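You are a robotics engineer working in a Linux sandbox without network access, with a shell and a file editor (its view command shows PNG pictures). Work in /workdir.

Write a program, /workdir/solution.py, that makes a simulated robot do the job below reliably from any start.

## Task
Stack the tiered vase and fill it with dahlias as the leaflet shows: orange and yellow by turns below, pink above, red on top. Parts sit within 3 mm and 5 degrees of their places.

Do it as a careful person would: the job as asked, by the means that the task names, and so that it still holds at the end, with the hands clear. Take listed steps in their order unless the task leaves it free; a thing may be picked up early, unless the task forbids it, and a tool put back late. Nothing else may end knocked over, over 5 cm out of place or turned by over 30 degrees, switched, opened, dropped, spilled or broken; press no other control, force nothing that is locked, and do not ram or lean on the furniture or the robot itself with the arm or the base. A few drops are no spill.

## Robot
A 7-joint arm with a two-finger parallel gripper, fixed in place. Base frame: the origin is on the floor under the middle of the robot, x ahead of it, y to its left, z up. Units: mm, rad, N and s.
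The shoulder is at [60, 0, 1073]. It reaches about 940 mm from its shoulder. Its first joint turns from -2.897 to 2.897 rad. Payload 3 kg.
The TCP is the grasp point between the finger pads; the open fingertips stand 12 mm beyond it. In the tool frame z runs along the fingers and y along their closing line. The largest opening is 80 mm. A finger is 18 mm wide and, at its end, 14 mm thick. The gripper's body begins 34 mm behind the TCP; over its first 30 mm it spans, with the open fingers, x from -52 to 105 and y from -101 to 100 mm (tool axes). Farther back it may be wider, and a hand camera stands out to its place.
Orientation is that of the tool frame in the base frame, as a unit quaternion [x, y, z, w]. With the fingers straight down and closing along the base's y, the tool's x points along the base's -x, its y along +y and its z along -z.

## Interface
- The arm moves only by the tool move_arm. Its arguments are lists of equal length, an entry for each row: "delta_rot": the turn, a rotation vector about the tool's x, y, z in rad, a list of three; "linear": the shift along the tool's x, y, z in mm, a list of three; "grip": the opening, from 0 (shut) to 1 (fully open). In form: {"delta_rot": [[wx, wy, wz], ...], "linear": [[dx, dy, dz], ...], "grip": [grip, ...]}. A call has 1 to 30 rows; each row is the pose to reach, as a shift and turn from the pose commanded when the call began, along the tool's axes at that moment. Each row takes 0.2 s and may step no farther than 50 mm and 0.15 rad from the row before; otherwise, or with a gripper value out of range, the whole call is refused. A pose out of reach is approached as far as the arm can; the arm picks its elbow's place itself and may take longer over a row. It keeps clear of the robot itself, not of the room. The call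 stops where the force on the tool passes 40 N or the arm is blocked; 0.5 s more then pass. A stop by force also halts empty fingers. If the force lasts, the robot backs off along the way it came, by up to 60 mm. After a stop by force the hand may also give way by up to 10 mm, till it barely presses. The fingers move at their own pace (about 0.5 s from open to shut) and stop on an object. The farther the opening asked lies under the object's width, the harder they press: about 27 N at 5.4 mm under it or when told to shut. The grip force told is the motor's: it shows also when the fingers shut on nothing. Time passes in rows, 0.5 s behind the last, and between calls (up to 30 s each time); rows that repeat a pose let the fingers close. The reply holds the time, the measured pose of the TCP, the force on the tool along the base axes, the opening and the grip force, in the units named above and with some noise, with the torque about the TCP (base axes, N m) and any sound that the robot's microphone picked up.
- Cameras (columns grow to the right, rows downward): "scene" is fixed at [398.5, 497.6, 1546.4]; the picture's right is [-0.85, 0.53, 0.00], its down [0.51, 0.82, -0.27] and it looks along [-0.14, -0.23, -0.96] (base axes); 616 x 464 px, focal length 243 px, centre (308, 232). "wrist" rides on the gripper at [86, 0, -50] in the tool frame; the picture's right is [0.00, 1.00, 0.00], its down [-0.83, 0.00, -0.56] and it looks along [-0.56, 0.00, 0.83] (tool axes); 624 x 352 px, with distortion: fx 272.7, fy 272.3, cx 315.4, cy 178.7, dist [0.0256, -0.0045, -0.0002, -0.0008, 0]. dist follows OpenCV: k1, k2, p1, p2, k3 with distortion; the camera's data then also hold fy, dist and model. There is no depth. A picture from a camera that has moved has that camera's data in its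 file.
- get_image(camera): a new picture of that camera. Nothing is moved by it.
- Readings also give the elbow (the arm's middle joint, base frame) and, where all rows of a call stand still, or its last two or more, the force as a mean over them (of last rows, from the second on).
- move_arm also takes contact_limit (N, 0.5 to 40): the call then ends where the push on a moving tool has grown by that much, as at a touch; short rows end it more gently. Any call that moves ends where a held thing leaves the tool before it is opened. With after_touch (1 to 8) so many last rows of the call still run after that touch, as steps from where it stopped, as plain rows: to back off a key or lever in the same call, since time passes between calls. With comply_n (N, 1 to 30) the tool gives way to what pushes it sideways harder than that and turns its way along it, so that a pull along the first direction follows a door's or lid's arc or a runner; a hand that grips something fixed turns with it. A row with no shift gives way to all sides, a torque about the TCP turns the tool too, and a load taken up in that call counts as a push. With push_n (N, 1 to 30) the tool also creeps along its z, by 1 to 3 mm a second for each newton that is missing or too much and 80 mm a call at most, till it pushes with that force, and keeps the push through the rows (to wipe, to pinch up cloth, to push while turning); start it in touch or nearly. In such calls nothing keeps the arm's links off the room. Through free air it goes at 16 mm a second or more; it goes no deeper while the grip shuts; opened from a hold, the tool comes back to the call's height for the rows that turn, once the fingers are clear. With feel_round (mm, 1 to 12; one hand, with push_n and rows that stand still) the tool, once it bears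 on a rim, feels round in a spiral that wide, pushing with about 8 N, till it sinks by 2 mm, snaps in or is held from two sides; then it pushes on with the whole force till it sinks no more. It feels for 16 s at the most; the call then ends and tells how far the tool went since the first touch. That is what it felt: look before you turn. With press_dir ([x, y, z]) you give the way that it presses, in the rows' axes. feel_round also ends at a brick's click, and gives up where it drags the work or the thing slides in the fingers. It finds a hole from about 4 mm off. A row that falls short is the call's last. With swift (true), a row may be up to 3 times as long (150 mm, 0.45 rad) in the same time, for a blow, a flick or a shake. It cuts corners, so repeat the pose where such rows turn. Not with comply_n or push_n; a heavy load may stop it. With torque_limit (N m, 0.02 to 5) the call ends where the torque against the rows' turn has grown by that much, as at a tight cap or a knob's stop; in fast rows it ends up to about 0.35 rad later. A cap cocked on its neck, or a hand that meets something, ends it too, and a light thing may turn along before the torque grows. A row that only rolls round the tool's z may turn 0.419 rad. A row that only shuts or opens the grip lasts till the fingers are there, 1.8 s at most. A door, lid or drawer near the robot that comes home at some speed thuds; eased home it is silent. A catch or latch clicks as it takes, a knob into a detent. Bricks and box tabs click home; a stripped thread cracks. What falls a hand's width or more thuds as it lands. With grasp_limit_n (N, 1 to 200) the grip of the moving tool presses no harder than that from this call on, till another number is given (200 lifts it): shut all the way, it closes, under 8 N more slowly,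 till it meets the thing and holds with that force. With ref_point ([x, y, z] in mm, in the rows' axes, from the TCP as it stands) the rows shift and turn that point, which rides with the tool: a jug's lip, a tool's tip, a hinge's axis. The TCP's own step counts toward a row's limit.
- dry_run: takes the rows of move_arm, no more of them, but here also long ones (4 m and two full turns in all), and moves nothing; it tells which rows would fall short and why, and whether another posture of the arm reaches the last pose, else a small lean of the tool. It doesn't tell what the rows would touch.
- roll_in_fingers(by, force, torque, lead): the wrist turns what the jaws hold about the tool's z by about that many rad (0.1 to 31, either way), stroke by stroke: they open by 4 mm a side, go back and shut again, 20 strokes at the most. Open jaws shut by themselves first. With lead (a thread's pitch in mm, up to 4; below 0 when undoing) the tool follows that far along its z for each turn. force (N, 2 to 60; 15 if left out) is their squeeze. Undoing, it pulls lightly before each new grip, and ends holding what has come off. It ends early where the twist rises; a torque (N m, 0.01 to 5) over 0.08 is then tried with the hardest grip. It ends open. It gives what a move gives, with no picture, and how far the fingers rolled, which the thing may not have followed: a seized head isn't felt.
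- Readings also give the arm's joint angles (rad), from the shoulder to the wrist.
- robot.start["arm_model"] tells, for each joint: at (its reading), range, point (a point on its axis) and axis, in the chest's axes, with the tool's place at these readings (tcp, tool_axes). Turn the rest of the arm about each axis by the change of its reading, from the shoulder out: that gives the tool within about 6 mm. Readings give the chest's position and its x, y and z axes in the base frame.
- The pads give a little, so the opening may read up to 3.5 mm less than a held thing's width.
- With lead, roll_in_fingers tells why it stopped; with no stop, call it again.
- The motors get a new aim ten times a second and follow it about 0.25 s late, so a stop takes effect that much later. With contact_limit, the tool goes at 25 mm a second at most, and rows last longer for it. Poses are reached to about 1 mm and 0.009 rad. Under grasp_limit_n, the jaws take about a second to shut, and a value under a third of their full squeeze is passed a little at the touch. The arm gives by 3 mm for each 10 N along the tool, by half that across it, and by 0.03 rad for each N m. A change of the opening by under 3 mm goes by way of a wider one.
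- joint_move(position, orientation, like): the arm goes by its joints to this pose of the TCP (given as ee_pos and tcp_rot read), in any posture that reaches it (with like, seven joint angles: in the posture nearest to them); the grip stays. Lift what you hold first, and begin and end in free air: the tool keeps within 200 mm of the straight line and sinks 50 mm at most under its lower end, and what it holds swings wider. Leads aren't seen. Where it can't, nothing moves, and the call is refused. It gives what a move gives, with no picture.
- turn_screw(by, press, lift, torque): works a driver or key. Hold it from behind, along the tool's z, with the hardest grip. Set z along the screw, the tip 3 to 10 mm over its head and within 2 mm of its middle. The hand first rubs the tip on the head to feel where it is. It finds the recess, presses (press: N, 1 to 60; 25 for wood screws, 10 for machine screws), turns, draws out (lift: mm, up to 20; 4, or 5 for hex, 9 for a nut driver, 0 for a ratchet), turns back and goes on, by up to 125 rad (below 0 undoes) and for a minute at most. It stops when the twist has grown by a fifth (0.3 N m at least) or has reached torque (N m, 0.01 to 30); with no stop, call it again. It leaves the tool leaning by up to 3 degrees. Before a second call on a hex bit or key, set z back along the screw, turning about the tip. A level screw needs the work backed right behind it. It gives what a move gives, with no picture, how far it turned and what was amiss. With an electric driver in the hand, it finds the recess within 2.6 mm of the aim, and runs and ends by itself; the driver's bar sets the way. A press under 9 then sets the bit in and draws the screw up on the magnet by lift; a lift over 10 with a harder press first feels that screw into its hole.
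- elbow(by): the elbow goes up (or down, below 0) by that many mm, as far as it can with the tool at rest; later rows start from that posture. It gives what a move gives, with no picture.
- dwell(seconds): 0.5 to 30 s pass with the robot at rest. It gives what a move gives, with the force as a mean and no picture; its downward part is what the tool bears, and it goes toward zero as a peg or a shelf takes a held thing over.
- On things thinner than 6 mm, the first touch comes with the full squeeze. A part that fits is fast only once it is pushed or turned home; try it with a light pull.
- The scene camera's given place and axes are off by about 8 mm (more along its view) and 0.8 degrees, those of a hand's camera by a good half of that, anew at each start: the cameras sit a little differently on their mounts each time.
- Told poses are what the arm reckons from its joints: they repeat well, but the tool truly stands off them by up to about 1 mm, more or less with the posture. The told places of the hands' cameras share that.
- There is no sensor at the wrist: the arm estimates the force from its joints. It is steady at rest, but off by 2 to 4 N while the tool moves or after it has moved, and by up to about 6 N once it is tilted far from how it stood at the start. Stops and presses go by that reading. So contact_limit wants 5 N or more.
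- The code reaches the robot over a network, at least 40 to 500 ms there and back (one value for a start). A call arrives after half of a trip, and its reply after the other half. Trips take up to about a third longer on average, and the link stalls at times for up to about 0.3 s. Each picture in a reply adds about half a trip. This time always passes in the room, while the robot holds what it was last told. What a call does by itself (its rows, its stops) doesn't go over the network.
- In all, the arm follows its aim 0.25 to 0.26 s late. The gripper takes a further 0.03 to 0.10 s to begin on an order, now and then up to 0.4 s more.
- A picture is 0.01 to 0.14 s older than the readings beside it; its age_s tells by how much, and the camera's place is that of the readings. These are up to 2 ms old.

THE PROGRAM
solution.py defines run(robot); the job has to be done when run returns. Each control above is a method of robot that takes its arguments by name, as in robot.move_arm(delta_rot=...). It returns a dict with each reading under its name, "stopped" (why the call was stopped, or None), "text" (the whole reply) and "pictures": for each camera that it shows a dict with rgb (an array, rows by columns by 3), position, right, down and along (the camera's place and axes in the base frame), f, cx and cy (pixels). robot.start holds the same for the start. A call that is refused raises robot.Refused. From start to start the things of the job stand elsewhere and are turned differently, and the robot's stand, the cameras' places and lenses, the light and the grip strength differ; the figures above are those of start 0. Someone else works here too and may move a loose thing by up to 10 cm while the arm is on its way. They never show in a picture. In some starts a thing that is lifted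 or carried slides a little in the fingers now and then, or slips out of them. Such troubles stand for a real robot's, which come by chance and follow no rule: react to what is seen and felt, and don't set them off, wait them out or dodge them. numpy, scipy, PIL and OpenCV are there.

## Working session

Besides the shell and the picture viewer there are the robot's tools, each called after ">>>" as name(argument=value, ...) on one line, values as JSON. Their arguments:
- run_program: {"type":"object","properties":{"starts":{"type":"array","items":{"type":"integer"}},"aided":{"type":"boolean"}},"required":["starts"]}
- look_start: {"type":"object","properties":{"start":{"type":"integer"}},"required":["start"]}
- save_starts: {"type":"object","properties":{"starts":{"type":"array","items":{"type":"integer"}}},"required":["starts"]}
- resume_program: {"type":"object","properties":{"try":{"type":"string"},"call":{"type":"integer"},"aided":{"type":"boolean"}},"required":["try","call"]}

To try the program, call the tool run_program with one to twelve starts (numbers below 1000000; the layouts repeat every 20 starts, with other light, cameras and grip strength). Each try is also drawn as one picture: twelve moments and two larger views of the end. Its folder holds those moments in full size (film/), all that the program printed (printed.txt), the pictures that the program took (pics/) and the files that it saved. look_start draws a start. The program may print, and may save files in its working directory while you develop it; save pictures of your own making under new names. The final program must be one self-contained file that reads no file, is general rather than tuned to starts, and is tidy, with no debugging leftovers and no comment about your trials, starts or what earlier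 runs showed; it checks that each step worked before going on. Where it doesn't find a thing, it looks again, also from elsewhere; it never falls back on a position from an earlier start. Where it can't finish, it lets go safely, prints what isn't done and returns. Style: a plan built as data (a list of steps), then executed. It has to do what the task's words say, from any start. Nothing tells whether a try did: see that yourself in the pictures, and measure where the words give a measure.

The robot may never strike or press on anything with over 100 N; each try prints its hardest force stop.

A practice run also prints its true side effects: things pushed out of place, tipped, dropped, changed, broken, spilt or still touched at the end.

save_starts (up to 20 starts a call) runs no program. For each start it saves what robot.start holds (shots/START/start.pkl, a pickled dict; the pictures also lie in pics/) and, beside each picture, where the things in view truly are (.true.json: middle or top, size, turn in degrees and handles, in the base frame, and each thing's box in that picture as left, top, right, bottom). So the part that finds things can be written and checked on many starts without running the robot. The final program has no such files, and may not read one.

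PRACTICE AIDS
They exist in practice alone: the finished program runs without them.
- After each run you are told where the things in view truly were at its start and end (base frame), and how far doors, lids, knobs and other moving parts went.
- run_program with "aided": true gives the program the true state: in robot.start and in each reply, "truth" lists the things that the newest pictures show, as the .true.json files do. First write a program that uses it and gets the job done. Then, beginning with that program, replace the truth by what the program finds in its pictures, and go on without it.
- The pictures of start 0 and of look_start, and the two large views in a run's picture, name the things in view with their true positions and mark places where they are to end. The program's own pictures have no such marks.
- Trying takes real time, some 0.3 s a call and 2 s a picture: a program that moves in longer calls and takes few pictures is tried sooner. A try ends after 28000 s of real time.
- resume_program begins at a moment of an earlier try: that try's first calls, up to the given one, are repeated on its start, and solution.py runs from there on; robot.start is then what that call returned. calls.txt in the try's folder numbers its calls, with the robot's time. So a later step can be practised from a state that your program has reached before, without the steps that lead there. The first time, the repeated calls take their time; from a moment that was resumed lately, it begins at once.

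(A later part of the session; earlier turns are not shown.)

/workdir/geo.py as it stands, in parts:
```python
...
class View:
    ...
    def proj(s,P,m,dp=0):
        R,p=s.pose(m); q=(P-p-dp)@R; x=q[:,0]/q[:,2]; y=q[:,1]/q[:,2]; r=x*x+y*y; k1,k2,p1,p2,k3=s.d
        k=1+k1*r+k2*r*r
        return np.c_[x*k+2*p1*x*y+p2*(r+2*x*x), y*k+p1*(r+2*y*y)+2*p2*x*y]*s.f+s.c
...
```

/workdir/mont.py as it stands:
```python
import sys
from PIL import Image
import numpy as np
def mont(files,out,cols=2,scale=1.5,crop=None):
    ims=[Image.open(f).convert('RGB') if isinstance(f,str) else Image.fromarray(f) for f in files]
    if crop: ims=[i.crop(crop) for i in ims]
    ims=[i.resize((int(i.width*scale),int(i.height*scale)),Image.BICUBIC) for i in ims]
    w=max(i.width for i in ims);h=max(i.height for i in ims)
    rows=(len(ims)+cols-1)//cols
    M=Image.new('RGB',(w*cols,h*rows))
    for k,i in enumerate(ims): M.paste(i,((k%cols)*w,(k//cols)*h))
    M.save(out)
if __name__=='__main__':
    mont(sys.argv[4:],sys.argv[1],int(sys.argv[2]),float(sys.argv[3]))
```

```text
left [6.9, 492.6, 1045.4] [0.784, 0.035, 0.895, 2.068, -0.005, 1.312, 0.096] 80.0 [-1.3, 0.8, -0.3] [59.2, 90.1, 1386.9]
right [567.1, 504.5, 1046.0] [0.586, 0.785, 0.445, 0.993, -0.468, 1.635, -0.623] 80.0 [-0.8, -0.2, 1.0] [269.9, 182.0, 1244.1]
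hover_orange dahlia [542.9, 534.1, 940.3] [0.637, 0.681, 0.262, 1.435, -0.188, 1.054, 0.918] 60.1 [-0.1, -0.9, 0.1] [256.9, 171.8, 1267.9]
hover_yellow dahlia [608.6, 444.9, 940.2] [0.492, 0.63, 0.237, 1.515, -0.162, 1.016, 0.752] 60.1 [0.2, 1.9, 0.8] [272.0, 136.1, 1281.1]
hover_pink dahlia [538.9, 444.1, 939.9] [0.513, 0.469, 0.262, 1.782, -0.148, 0.911, 0.82] 60.1 [0.2, 1.9, -0.2] [236.1, 123.9, 1318.8]
hover_red dahlia [612.0, 534.9, 940.0] [0.63, 0.88, 0.23, 1.086, -0.188, 1.199, 0.829] 60.1 [-0.5, 0.9, -0.7] [287.0, 189.0, 1213.0]
hover_yellow dahlia [-143.0, 481.4, 940.3] [0.904, 0.234, 1.07, 2.29, -0.295, 0.764, -0.983] 60.1 [-0.4, 0.8, 0.1] [72.0, 133.1, 1371.0]
hover_orange dahlia [-73.9, 569.3, 940.3] [0.937, 0.429, 0.911, 2.051, -0.445, 0.869, -1.061] 60.1 [-0.6, -0.2, 0.0] [113.2, 181.9, 1338.8]
hover_yellow dahlia [-139.9, 570.8, 940.1] [1.082, 0.494, 0.892, 1.969, -0.487, 0.909, -0.935] 60.1 [-0.5, 0.4, -0.2] [95.1, 202.9, 1326.9]
hover_pink dahlia [-75.1, 482.3, 940.2] [0.714, 0.129, 1.127, 2.372, -0.176, 0.724, -1.192] 60.1 [-0.8, 1.1, -0.3] [69.0, 105.9, 1382.1]

start 6: the program ran to its end; ended at 50 s after 32 calls; force stops 0; side effects: none; picture: runs/007_start6/film.png
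truly, at the start (base frame, mm): tiered vase middle [277.0, 548.0, 793.0], turned -11.0 degrees; spouted tier middle [62.0, 509.0, 811.0], turned 5.0 degrees; top tier middle [456.0, 480.0, 798.0], turned -1.0 degrees; orange dahlia middle [531.0, 541.0, 829.0], turned -1.0 degrees; yellow dahlia middle [-136.0, 465.0, 829.0], turned 5.0 degrees; orange dahlia middle [-77.0, 560.0, 829.0], turned 5.0 degrees; yellow dahlia middle [598.0, 453.0, 829.0], turned -1.0 degrees; orange dahlia middle [664.0, 453.0, 829.0], turned -1.0 degrees; yellow dahlia middle [-143.0, 555.0, 829.0], turned 5.0 degrees; pink dahlia middle [-11.0, 565.0, 829.0], turned 5.0 degrees; pink dahlia middle [-68.0, 474.0, 829.0], turned 5.0 degrees; pink dahlia middle [664.0, 539.0, 829.0], turned -1.0 degrees; pink dahlia middle [530.0, 451.0, 829.0], turned -1.0 degrees; red dahlia middle [600.0, 544.0, 829.0], turned -1.0 degrees; short dahlia rack middle [557.0, 498.0, 781.0], turned -1.0 degrees
truly, at the end (base frame, mm): tiered vase middle [277.0, 548.0, 793.0], turned -11.0 degrees; spouted tier middle [62.0, 509.0, 811.0], turned 5.0 degrees; top tier middle [456.0, 480.0, 798.0], turned -1.0 degrees; orange dahlia middle [531.0, 541.0, 829.0], turned -1.0 degrees; yellow dahlia middle [-136.0, 465.0, 829.0], turned 5.0 degrees; orange dahlia middle [-77.0, 560.0, 829.0], turned 5.0 degrees; yellow dahlia middle [598.0, 453.0, 829.0], turned -1.0 degrees; orange dahlia middle [664.0, 453.0, 829.0], turned -1.0 degrees; yellow dahlia middle [-143.0, 555.0, 829.0], turned 5.0 degrees; pink dahlia middle [-11.0, 565.0, 829.0], turned 5.0 degrees; pink dahlia middle [-68.0, 474.0, 829.0], turned 5.0 degrees; pink dahlia middle [664.0, 539.0, 829.0], turned -1.0 degrees; pink dahlia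 middle [530.0, 451.0, 829.0], turned -1.0 degrees; red dahlia middle [600.0, 544.0, 829.0], turned -1.0 degrees; long dahlia rack middle [-24.0, 522.0, 781.0], turned 5.0 degrees; spray bottle middle [-310.0, 730.0, 895.0], turned -70.0 degrees
survey [278.3, 467.4, 1142.5] [0.923, -0.04, 0.234, 1.902, -0.063, 1.436, -0.417] 80.0 [1.2, -0.1, 1.2] [84.9, 64.8, 1392.0]
vase_-80_0 [257.6, 543.8, 967.1] [0.991, 0.216, 0.237, 2.079, -0.065, 0.85, 1.079] 80.0 [0.5, 1.3, 0.6] [124.1, 133.0, 1364.0]
vase_0_-25 [276.3, 595.8, 941.7] [1.031, 0.682, 0.316, 1.396, -0.307, 1.527, -0.182] 80.0 [0.7, 1.6, 0.3] [172.2, 235.9, 1269.0]
vase_0_15 [278.1, 489.0, 957.4] [0.693, 0.051, 0.45, 2.414, 0.206, 0.456, -0.623] 80.0 [0.6, 0.3, -0.1] [106.0, 84.9, 1385.1]
vase_80_0 [296.9, 544.7, 967.5] [0.667, 0.29, 0.518, 2.012, -0.188, 0.885, -1.696] 80.0 [0.0, -0.7, -0.8] [159.3, 130.1, 1355.0]
left [-2.5, 501.5, 1045.7] [1.011, 0.065, 0.688, 2.032, -0.014, 1.319, 0.12] 80.0 [0.8, 1.2, 0.0] [59.8, 99.0, 1384.0]
right [557.5, 509.1, 1046.0] [0.696, 0.74, 0.258, 1.031, -0.339, 1.597, -0.653] 80.0 [1.1, 0.5, 0.5] [255.2, 191.1, 1253.0]
hover_orange dahlia [531.1, 541.6, 940.2] [0.789, 0.658, 0.084, 1.452, -0.059, 1.035, 0.874] 60.0 [0.7, 2.7, 0.0] [236.8, 188.0, 1272.9]
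hover_yellow dahlia [598.1, 453.1, 940.4] [0.651, 0.609, 0.059, 1.532, -0.04, 1.004, 0.709] 60.0 [0.4, 1.2, 0.6] [253.9, 153.8, 1285.0]
hover_pink dahlia [529.9, 451.0, 939.8] [0.695, 0.452, 0.079, 1.792, -0.044, 0.901, 0.778] 60.0 [2.2, 1.8, 0.5] [219.0, 141.0, 1321.1]
hover_red dahlia [600.3, 543.8, 939.9] [0.742, 0.857, 0.075, 1.108, -0.061, 1.182, 0.801] 60.0 [0.1, 0.8, -1.3] [272.0, 202.0, 1218.0]
hover_yellow dahlia [-136.1, 464.7, 940.7] [1.073, 0.098, 0.895, 2.363, -0.113, 0.716, -1.105] 60.0 [2.6, 2.2, 0.2] [43.1, 103.1, 1381.9]
hover_orange dahlia [-76.9, 560.5, 939.7] [1.112, 0.33, 0.723, 2.096, -0.295, 0.813, -1.143] 60.0 [2.4, 0.1, -0.1] [83.1, 168.8, 1351.9]
hover_yellow dahlia [-143.3, 554.6, 940.2] [1.218, 0.379, 0.738, 2.04, -0.337, 0.841, -1.007] 60.0 [2.7, 2.2, 1.4] [68.0, 182.1, 1344.0]
hover_pink dahlia [-67.5, 474.3, 940.1] [0.997, 0.042, 0.834, 2.41, -0.045, 0.702, -1.29] 60.0 [0.4, 1.3, -0.1] [46.1, 90.9, 1386.0]

start 10: the program ran to its end; ended at 49 s after 32 calls; force stops 0; side effects: none; picture: runs/007_start10/film.png
truly, at the start (base frame, mm): tiered vase middle [285.0, 531.0, 793.0], turned 9.0 degrees; spouted tier middle [66.0, 478.0, 811.0], turned -4.0 degrees; top tier middle [472.0, 471.0, 798.0], turned 3.0 degrees; orange dahlia middle [542.0, 537.0, 829.0], turned 3.0 degrees; yellow dahlia middle [-136.0, 464.0, 829.0], turned -4.0 degrees; orange dahlia middle [-65.0, 549.0, 829.0], turned -4.0 degrees; yellow dahlia middle [615.0, 454.0, 829.0], turned 3.0 degrees; orange dahlia middle [681.0, 459.0, 829.0], turned 3.0 degrees; yellow dahlia middle [-131.0, 553.0, 829.0], turned -4.0 degrees; pink dahlia middle [2.0, 545.0, 829.0], turned -4.0 degrees; pink dahlia middle [-68.0, 463.0, 829.0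], turned -4.0 degrees; pink dahlia middle [674.0, 545.0, 829.0], turned 3.0 degrees; pink dahlia middle [547.0, 447.0, 829.0], turned 3.0 degrees; red dahlia middle [610.0, 545.0, 829.0], turned 3.0 degrees; long dahlia rack middle [-18.0, 504.0, 781.0], turned -4.0 degrees; leaflet middle [276.0, 770.0, 893.0], turned -2.0 degrees
truly, at the end (base frame, mm): tiered vase middle [285.0, 531.0, 793.0], turned 9.0 degrees; spouted tier middle [66.0, 478.0, 811.0], turned -4.0 degrees; top tier middle [472.0, 471.0, 798.0], turned 3.0 degrees; orange dahlia middle [542.0, 537.0, 829.0], turned 3.0 degrees; yellow dahlia middle [-136.0, 464.0, 829.0], turned -4.0 degrees; orange dahlia middle [-65.0, 549.0, 829.0], turned -4.0 degrees; yellow dahlia middle [615.0, 454.0, 829.0], turned 3.0 degrees; orange dahlia middle [681.0, 459.0, 829.0], turned 3.0 degrees; yellow dahlia middle [-131.0, 553.0, 829.0], turned -4.0 degrees; pink dahlia middle [2.0, 545.0, 829.0], turned -4.0 degrees; pink dahlia middle [-68.0, 463.0, 829.0], turned -4.0 degrees; pink dahlia middle [674.0, 545.0, 829.0], turned 3.0 degrees; pink dahlia middle [547.0, 447.0, 829.0], turned 3.0 degrees; red dahlia middle [610.0, 545.0, 829.0], turned 3.0 degrees; long dahlia rack middle [-18.0, 504.0, 781.0], turned -4.0 degrees; spray bottle middle [-310.0, 730.0, 895.0], turned -70.0 degrees
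survey [290.0, 450.4, 1142.6] [1.166, -0.073, -0.033, 1.944, -0.087, 1.426, -0.49] 79.9 [-0.9, -1.1, 0.9] [85.9, 53.0, 1393.8]
vase_-80_0 [265.0, 526.3, 967.1] [1.278, 0.176, -0.08, 2.129, 0.019, 0.836, 0.939] 79.9 [-0.6, 1.0, -0.1] [106.2, 128.9, 1370.1]
vase_0_-25 [281.3, 579.0, 940.8] [1.183, 0.604, 0.091, 1.497, -0.206, 1.459, -0.305] 79.9 [-0.5, -1.3, 1.4] [145.9, 232.1, 1286.1]
vase_0_15 [288.7, 471.7, 956.2] [0.949, 0.021, 0.162, 2.445, 0.288, 0.463, -0.773] 79.9 [0.4, 0.7, 0.5] [100.2, 79.1, 1386.9]
vase_80_0 [304.5, 529.0, 967.1] [0.976, 0.227, 0.168, 2.058, -0.049, 0.862, -1.864] 79.9 [0.7, -0.6, -0.8] [133.0, 132.0, 1362.9]
left [8.3, 469.1, 1045.5] [1.253, -0.051, 0.421, 2.15, 0.024, 1.3, 0.019] 79.9 [1.0, -1.1, 0.1] [46.9, 66.9, 1391.9]
right [567.5, 508.3, 1045.8] [0.836, 0.745, 0.009, 1.007, -0.195, 1.573, -0.782] 79.9 [-0.7, -0.3, 1.3] [243.9, 203.9, 1248.9]
hover_orange dahlia [541.9, 536.9, 939.9] [0.979, 0.674, -0.183, 1.436, 0.136, 1.04, 0.698] 59.9 [-0.4, -0.9, -0.1] [218.0, 207.8, 1269.2]
hover_yellow dahlia [614.8, 454.3, 939.8] [0.841, 0.661, -0.201, 1.461, 0.148, 1.031, 0.536] 59.9 [0.1, 0.0, 0.7] [244.1, 181.1, 1273.0]
hover_pink dahlia [546.3, 446.9, 940.0] [0.915, 0.483, -0.195, 1.751, 0.117, 0.92, 0.602] 59.9 [0.1, -0.6, -0.4] [206.0, 163.9, 1315.0]
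hover_red dahlia [610.1, 545.2, 939.7] [0.871, 0.902, -0.155, 1.037, 0.133, 1.213, 0.658] 59.9 [0.0, -0.4, 1.1] [262.1, 219.9, 1205.0]
hover_yellow dahlia [-136.3, 464.6, 939.4] [1.358, 0.079, 0.613, 2.365, -0.07, 0.71, -1.189] 59.9 [0.1, 0.8, -0.8] [33.0, 100.2, 1382.9]
hover_orange dahlia [-64.8, 549.3, 939.8] [1.349, 0.239, 0.452, 2.15, -0.145, 0.78, -1.316] 59.9 [-0.3, 0.1, -0.9] [56.9, 151.2, 1361.9]
hover_yellow dahlia [-131.6, 553.6, 939.5] [1.435, 0.309, 0.487, 2.065, -0.194, 0.812, -1.176] 59.9 [0.0, -0.9, 0.8] [43.9, 169.1, 1351.9]
hover_pink dahlia [-68.3, 463.5, 939.8] [1.316, 0.003, 0.524, 2.443, 0.0, 0.695, -1.372] 59.9 [-1.0, -1.3, -1.0] [38.1, 80.8, 1389.0]

start 13: the program ran to its end; ended at 41 s after 28 calls; force stops 0; side effects: none; picture: runs/007_start13/film.png
truly, at the start (base frame, mm): tiered vase middle [281.0, 559.0, 793.0], turned -13.0 degrees; spouted tier middle [91.0, 501.0, 811.0], turned 0.0 degrees; top tier middle [467.0, 468.0, 798.0], turned -1.0 degrees; orange dahlia middle [542.0, 530.0, 829.0], turned -1.0 degrees; yellow dahlia middle [-110.0, 474.0, 829.0], turned 0.0 degrees; orange dahlia middle [-43.0, 564.0, 829.0], turned 0.0 degrees; yellow dahlia middle [609.0, 442.0, 829.0], turned -1.0 degrees; orange dahlia middle [676.0, 442.0, 829.0], turned -1.0 degrees; yellow dahlia middle [-110.0, 564.0, 829.0], turned 0.0 degrees; pink dahlia middle [23.0, 564.0, 829.0], turned 0.0 degrees; pink dahlia middle [-42.0, 477.0, 829.0], turned 0.0 degrees; pink dahlia middle [675.0, 528.0, 829.0], turned -1.0 degrees; pink dahlia middle [541.0, 440.0, 829.0], turned -1.0 degrees; red dahlia middle [611.0, 533.0, 829.0], turned -1.0 degrees; short dahlia rack middle [568.0, 487.0, 781.0], turned -1.0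 degrees; leaflet middle [280.0, 800.0, 893.0], turned 0.0 degrees
truly, at the end (base frame, mm): tiered vase middle [281.0, 559.0, 793.0], turned -13.0 degrees; spouted tier middle [91.0, 501.0, 811.0], turned 0.0 degrees; top tier middle [467.0, 468.0, 798.0], turned -1.0 degrees; orange dahlia middle [542.0, 530.0, 829.0], turned -1.0 degrees; yellow dahlia middle [-110.0, 474.0, 829.0], turned 0.0 degrees; orange dahlia middle [-43.0, 564.0, 829.0], turned 0.0 degrees; yellow dahlia middle [609.0, 442.0, 829.0], turned -1.0 degrees; orange dahlia middle [676.0, 442.0, 829.0], turned -1.0 degrees; yellow dahlia middle [-110.0, 564.0, 829.0], turned 0.0 degrees; pink dahlia middle [23.0, 564.0, 829.0], turned 0.0 degrees; pink dahlia middle [-42.0, 477.0, 829.0], turned 0.0 degrees; pink dahlia middle [675.0, 528.0, 829.0], turned -1.0 degrees; pink dahlia middle [541.0, 440.0, 829.0], turned -1.0 degrees; red dahlia middle [611.0, 533.0, 829.0], turned -1.0 degrees; long dahlia rack middle [6.0, 521.0, 781.0], turned 0.0 degrees; spray bottle middle [-310.0, 730.0, 895.0], turned -70.0 degrees
survey [281.1, 478.4, 1142.6] [1.066, -0.003, 0.096, 1.861, -0.068, 1.447, -0.393] 79.9 [0.9, 1.5, 0.8] [91.9, 75.1, 1389.0]
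vase_-80_0 [261.3, 556.0, 967.4] [1.21, 0.244, 0.016, 2.03, -0.009, 0.866, 1.052] 79.9 [2.5, -1.2, 1.8] [114.1, 146.9, 1359.9]
vase_0_-25 [280.7, 606.7, 941.3] [1.129, 0.71, 0.185, 1.325, -0.232, 1.541, -0.215] 79.9 [-1.4, -1.5, 0.7] [161.1, 248.0, 1260.1]
vase_0_15 [280.9, 499.3, 957.1] [0.848, 0.075, 0.298, 2.384, 0.202, 0.45, -0.595] 79.9 [1.6, -0.9, 1.0] [109.1, 93.0, 1382.2]
vase_80_0 [300.7, 554.9, 967.4] [0.836, 0.298, 0.344, 1.976, -0.126, 0.885, -1.723] 79.9 [1.7, 0.4, -0.1] [151.0, 142.9, 1352.0]
left [0.9, 516.1, 1046.1] [1.189, 0.103, 0.503, 1.979, -0.019, 1.332, 0.134] 79.9 [-0.3, -0.1, 0.4] [62.0, 112.0, 1380.0]
right [560.6, 516.7, 1045.5] [0.789, 0.778, 0.113, 0.948, -0.246, 1.62, -0.679] 79.9 [-0.4, -1.1, -1.1] [251.1, 205.9, 1240.1]
hover_orange dahlia [541.9, 529.7, 940.1] [0.871, 0.651, -0.051, 1.463, 0.042, 1.031, 0.808] 60.1 [3.0, 1.7, 3.4] [229.0, 194.1, 1274.9]
hover_yellow dahlia [609.1, 442.0, 940.1] [0.768, 0.616, -0.113, 1.524, 0.084, 1.009, 0.628] 60.1 [1.3, -0.4, 0.2] [246.0, 166.9, 1282.9]
hover_pink dahlia [540.6, 440.5, 939.6] [0.834, 0.454, -0.103, 1.791, 0.056, 0.901, 0.705] 60.1 [1.2, 1.0, 1.9] [209.1, 151.9, 1320.9]
hover_red dahlia [610.8, 533.3, 940.1] [0.819, 0.857, -0.08, 1.108, 0.063, 1.182, 0.742] 60.1 [1.1, -0.7, 0.8] [265.0, 209.0, 1218.0]
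hover_yellow dahlia [-110.2, 474.1, 940.2] [1.192, 0.082, 0.723, 2.365, -0.079, 0.716, -1.171] 60.1 [1.3, 1.9, 0.8] [42.1, 102.1, 1383.1]
hover_yellow dahlia [-109.8, 564.0, 940.5] [1.307, 0.333, 0.579, 2.049, -0.243, 0.824, -1.114] 60.1 [2.5, -1.5, 0.6] [59.9, 174.8, 1349.0]

start 14: the program ran to its end; ended at 54 s after 32 calls; force stops 0; side effects: none; picture: runs/007_start14/film.png
truly, at the start (base frame, mm): tiered vase middle [573.0, 181.0, 793.0], turned -28.0 degrees; spouted tier middle [388.0, 322.0, 811.0], turned -43.0 degrees; top tier middle [661.0, 7.0, 798.0], turned -42.0 degrees; orange dahlia middle [757.0, 4.0, 829.0], turned -42.0 degrees; yellow dahlia middle [222.0, 439.0, 829.0], turned -43.0 degrees; orange dahlia middle [332.0, 460.0, 829.0], turned -43.0 degrees; yellow dahlia middle [750.0, -106.0, 829.0], turned -42.0 degrees; orange dahlia middle [800.0, -150.0, 829.0], turned -42.0 degrees; yellow dahlia middle [283.0, 505.0, 829.0], turned -43.0 degrees; pink dahlia middle [380.0, 415.0, 829.0], turned -43.0 degrees; pink dahlia middle [274.0, 395.0, 829.0], turned -43.0 degrees; pink dahlia middle [856.0, -84.0, 829.0], turned -42.0 degrees; pink dahlia middle [697.0, -63.0, 829.0], turned -42.0 degrees; red dahlia middle [811.0, -39.0, 829.0], turned -42.0 degrees; long dahlia rack middle [339.0, 395.0, 781.0], turned -43.0 degrees; spray bottle middle [297.0, 735.0, 895.0], turned -115.0 degrees
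truly, at the end (base frame, mm): tiered vase middle [573.0, 181.0, 793.0], turned -28.0 degrees; spouted tier middle [388.0, 322.0, 811.0], turned -43.0 degrees; top tier middle [661.0, 7.0, 798.0], turned -42.0 degrees; orange dahlia middle [757.0, 4.0, 829.0], turned -42.0 degrees; yellow dahlia middle [222.0, 439.0, 829.0], turned -43.0 degrees; orange dahlia middle [332.0, 460.0, 829.0], turned -43.0 degrees; yellow dahlia middle [750.0, -106.0, 829.0], turned -42.0 degrees; orange dahlia middle [800.0, -150.0, 829.0], turned -42.0 degrees; yellow dahlia middle [283.0, 505.0, 829.0], turned -43.0 degrees; pink dahlia middle [380.0, 415.0, 829.0], turned -43.0 degrees; pink dahlia middle [274.0, 395.0, 829.0], turned -43.0 degrees; pink dahlia middle [856.0, -84.0, 829.0], turned -42.0 degrees; pink dahlia middle [697.0, -63.0, 829.0], turned -42.0 degrees; red dahlia middle [811.0, -39.0, 829.0], turned -42.0 degrees; long dahlia rack middle [339.0, 395.0, 781.0], turned -43.0 degrees; spray bottle middle [297.0, 735.0, 895.0], turned -115.0 degrees
survey [516.9, 122.1, 1142.7] [0.756, -0.192, -0.426, 2.051, -0.157, 1.428, -0.424] 80.1 [0.8, -1.0, -1.2] [93.1, -15.1, 1398.1]
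vase_-80_0 [556.6, 192.6, 966.9] [0.714, 0.096, -0.346, 2.244, 0.047, 0.81, 0.929] 80.1 [0.9, -0.2, -0.7] [160.0, 48.9, 1379.9]
vase_0_-25 [606.8, 215.0, 941.3] [0.618, 0.508, -0.229, 1.672, -0.056, 1.377, -0.387] 80.1 [1.3, -0.3, -0.7] [253.0, 114.1, 1310.0]
vase_0_15 [532.2, 138.5, 956.8] [0.529, -0.068, -0.253, 2.552, 0.272, 0.44, -0.763] 80.1 [0.2, -0.2, 2.0] [121.0, 11.9, 1394.0]
vase_80_0 [584.9, 165.2, 966.8] [0.51, 0.141, -0.208, 2.18, 0.042, 0.826, -1.92] 80.1 [-1.3, -1.2, -0.1] [177.1, 46.0, 1375.1]
left [342.2, 345.6, 1046.0] [0.761, -0.122, 0.113, 2.236, 0.03, 1.292, 0.056] 80.1 [-1.3, -0.9, -0.3] [84.8, 35.9, 1397.2]
right [744.4, -44.4, 1045.7] [0.236, 0.609, -0.349, 1.274, -0.007, 1.457, -0.874] 80.1 [0.1, -0.1, 1.4] [304.0, 29.1, 1288.1]
hover_orange dahlia [756.9, 4.3, 940.1] [0.422, 0.653, -0.518, 1.56, 0.365, 1.025, 0.569] 60.1 [-0.3, 0.2, 2.1] [304.1, 64.7, 1280.9]
hover_yellow dahlia [750.3, -105.6, 940.1] [0.269, 0.66, -0.527, 1.552, 0.37, 1.031, 0.408] 60.1 [2.5, 0.5, -0.2] [311.9, 26.1, 1279.0]
hover_pink dahlia [696.9, -62.8, 940.1] [0.429, 0.492, -0.588, 1.834, 0.337, 0.916, 0.456] 60.1 [-0.7, -1.4, -0.5] [270.1, 45.9, 1318.8]
hover_red dahlia [811.4, -38.6, 940.2] [0.269, 0.85, -0.49, 1.213, 0.396, 1.171, 0.536] 60.1 [2.1, 0.9, 0.0] [345.0, 38.0, 1226.9]
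hover_yellow dahlia [222.3, 439.1, 940.1] [1.023, -0.031, 0.194, 2.484, 0.016, 0.691, -1.166] 60.1 [-0.2, 0.2, -1.0] [83.0, 69.3, 1391.1]
hover_orange dahlia [332.5, 460.0, 940.0] [1.025, 0.141, 0.01, 2.257, 0.002, 0.745, -1.337] 60.1 [0.4, 1.6, -1.3] [125.0, 108.1, 1373.7]
hover_yellow dahlia [282.9, 504.8, 940.0] [1.087, 0.187, 0.066, 2.196, -0.014, 0.763, -1.206] 60.1 [1.8, -1.8, -0.8] [120.1, 126.0, 1368.0]
hover_pink dahlia [273.9, 395.4, 940.0] [1.025, -0.08, 0.051, 2.545, 0.01, 0.679, -1.306] 60.1 [0.5, 0.8, 0.5] [86.1, 49.9, 1394.8]
```

```bash
cd /workdir
python3 -c "
import pickle
from mont import mont
L=[]
for s in [1,2,16,5,10]:
    o=pickle.load(open(f'runs/007_start{s}/ex.pkl','rb'))
    P={t:list(r['pictures'].values())[0]['rgb'] for t,r,l in o}
    L+=[P[k] for k in ['survey','right','hover_red dahlia']]
mont(L,'tmp/a.png',3,0.9)
o=pickle.load(open(f'runs/007_start0/ex.pkl','rb'))
P={t:list(r['pictures'].values())[0]['rgb'] for t,r,l in o}
mont([P['hand0'],P['hand1']],'tmp/b.png',2,1.2)
"
```

```text
(no output)
```

View /workdir/tmp/a.png

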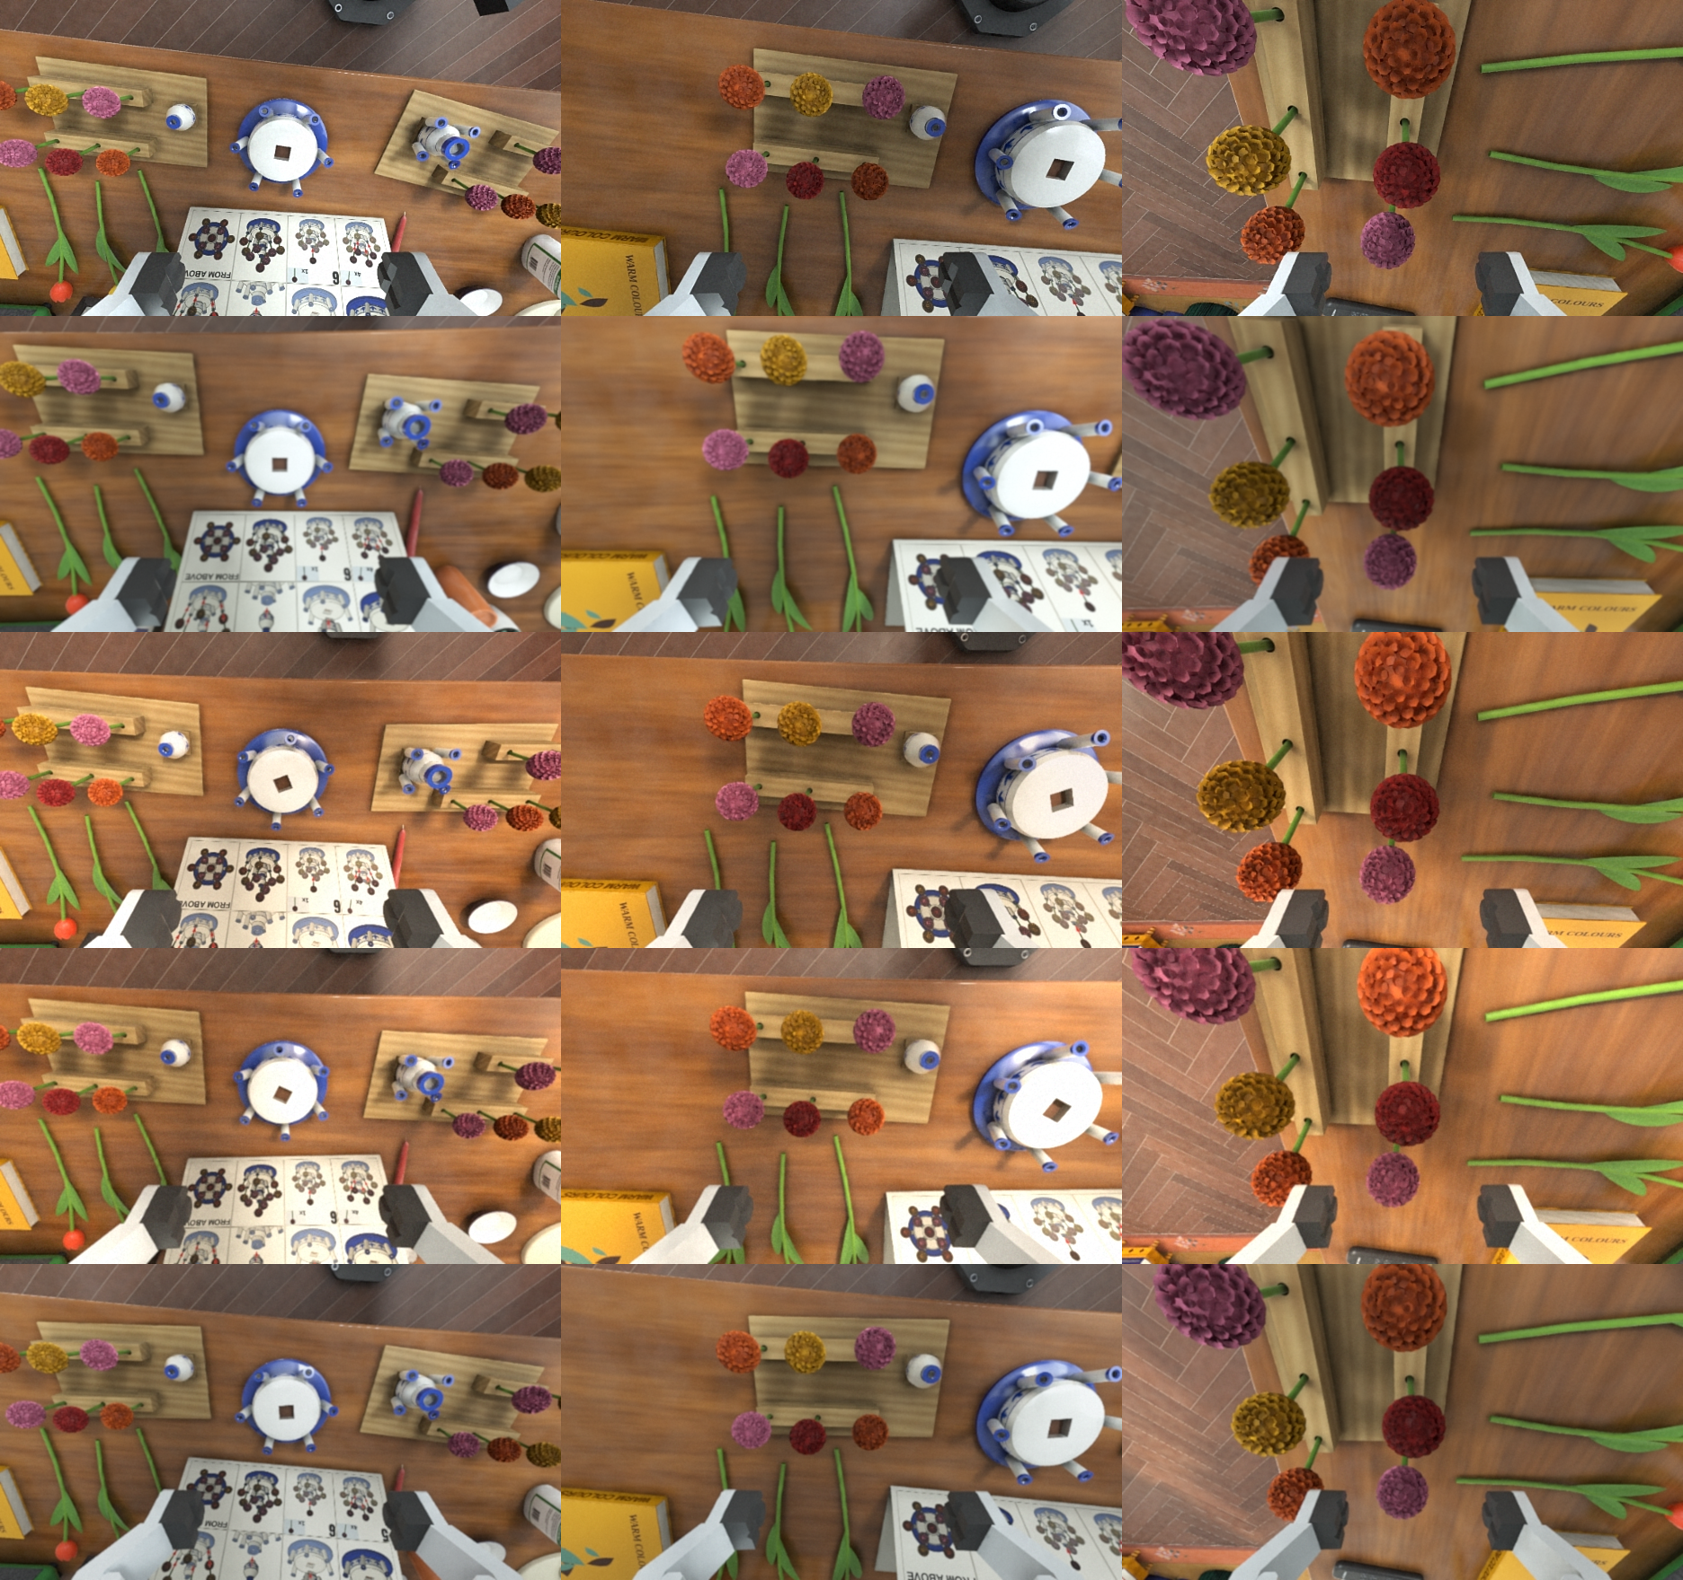

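View /workdir/tmp/b.png

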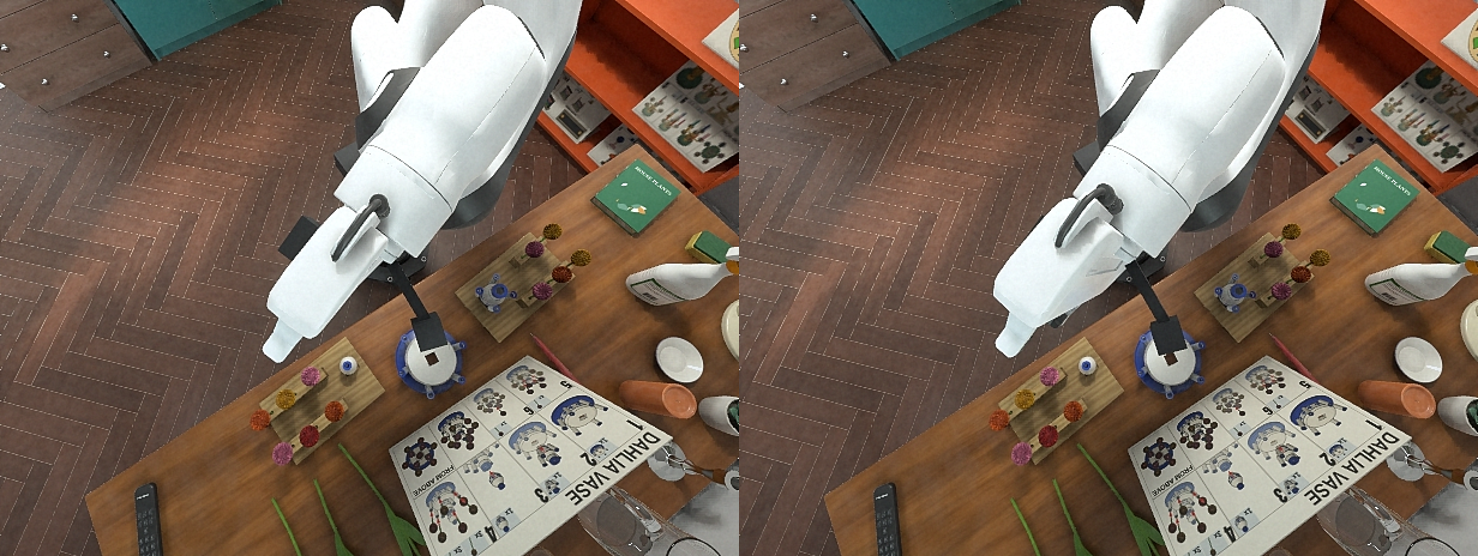

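```bash
cd /workdir
cat > stat1.py <<'EOF'
from geo import *
np.set_printoptions(precision=2,suppress=True,linewidth=200)
def lc(c): 
    l=np.log(c+8); return np.stack([l[...,0]-l[...,1],l[...,1]-l[...,2]],-1)
for s in [0,1,2,16,4,5,6,10,13,14]:
    o=pickle.load(open(f'runs/007_start{s}/ex.pkl','rb')); D={}
    for t,r,l in o:
        if t not in('left','right','survey'): continue
        v=View(r['pictures']['wrist']); g=cv2.GaussianBlur(v.rgb,(0,0),1.0)
        def patch(P,rad):
            u=v.proj(np.array([P],float),np.zeros(6))[0].astype(int)
            if not(15<u[0]<610 and 15<u[1]<250): return None
            return g[u[1]-rad:u[1]+rad+1,u[0]-rad:u[0]+rad+1].reshape(-1,3)
        for x in r['truth']:
            c=x['centre']
            if x['name'].endswith('dahlia') and t!='survey': k,p=x['name'][:3],patch([c[0],c[1],868],9)
            elif x['name']=='tiered vase' and t=='survey':
                k,p='wh',patch([c[0]+30,c[1]+20,812],4); D['tab']=[np.r_[np.median(lc(g[:240]).reshape(-1,2),0),0]]
            elif x['name'].endswith('rack') and t!='survey': k,p='rack',patch([c[0],c[1],769],5)
            else: continue
            if p is not None: D.setdefault(k,[]).append(np.r_[np.median(lc(p),0),np.median(p[:,0])])
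    print(s,' '.join(f"{k}:{np.min(D[k],0)[0]:.2f}..{np.max(D[k],0)[0]:.2f},{np.min(D[k],0)[1]:.2f}..{np.max(D[k],0)[1]:.2f}" if len(D[k])>1 else f"{k}:{D[k][0][0]:.2f},{D[k][0][1]:.2f}" for k in ['ora','yel','pin','red','tab','rack','wh'] if k in D))
EOF
python3 stat1.py
```

```text
0 ora:0.86..0.89,0.63..0.67 yel:0.46..0.48,1.17..1.21 pin:0.71..0.71,-0.11..-0.10 red:1.02,0.14 tab:0.42,0.46 rack:0.30..0.31,0.46..0.47 wh:0.07,0.09
1 ora:0.71..0.72,0.50..0.50 yel:0.31..0.32,1.00..1.05 pin:0.55..0.57,-0.25..-0.24 red:0.92,-0.00 tab:0.22,0.30 rack:0.14..0.17,0.31..0.34 wh:-0.02,0.00
2 ora:0.70..0.72,0.51..0.55 yel:0.31..0.31,0.95..1.06 pin:0.54..0.56,-0.24..-0.23 red:0.94,0.01 tab:0.28,0.32 rack:0.13..0.15,0.32..0.32 wh:-0.04,-0.00
16 ora:0.81..0.83,0.57..0.67 yel:0.41..0.43,1.18..1.22 pin:0.66..0.67,-0.15..-0.12 red:1.03,0.11 tab:0.35,0.43 rack:0.25..0.27,0.42..0.45 wh:0.02,0.08
4 ora:0.74..0.77,0.44..0.52 yel:0.34..0.36,0.90..1.02 pin:0.59..0.60,-0.28..-0.25 red:0.96,-0.04 tab:0.26,0.29 rack:0.17..0.19,0.30..0.32 wh:-0.01,-0.01
5 ora:0.80..0.82,0.61..0.65 yel:0.41..0.43,1.10..1.14 pin:0.65..0.67,-0.14..-0.13 red:0.94,0.10 tab:0.34,0.41 rack:0.23..0.26,0.41..0.44 wh:0.00,0.06
6 ora:0.74..0.78,0.55..0.64 yel:0.36..0.37,1.13..1.16 pin:0.59..0.62,-0.20..-0.16 red:0.97,0.04 tab:0.31,0.38 rack:0.21..0.21,0.38..0.41 wh:-0.01,0.05
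10 ora:0.73..0.75,0.50..0.58 yel:0.31..0.33,0.85..1.09 pin:0.57..0.59,-0.24..-0.23 red:0.96,0.01 tab:0.22,0.31 rack:0.15..0.17,0.33..0.34 wh:-0.03,0.01
13 ora:0.73..0.76,0.49..0.54 yel:0.34..0.36,1.01..1.08 pin:0.58..0.60,-0.22..-0.20 red:0.94,0.01 tab:0.30,0.34 rack:0.17..0.20,0.33..0.35 wh:0.00,0.00
14 ora:0.76..0.79,0.55..0.57 yel:0.35..0.38,1.05..1.06 pin:0.59..0.63,-0.24..-0.23 red:1.02,0.01 tab:0.28,0.31 rack:0.18..0.22,0.33..0.34 wh:-0.00,0.00
```

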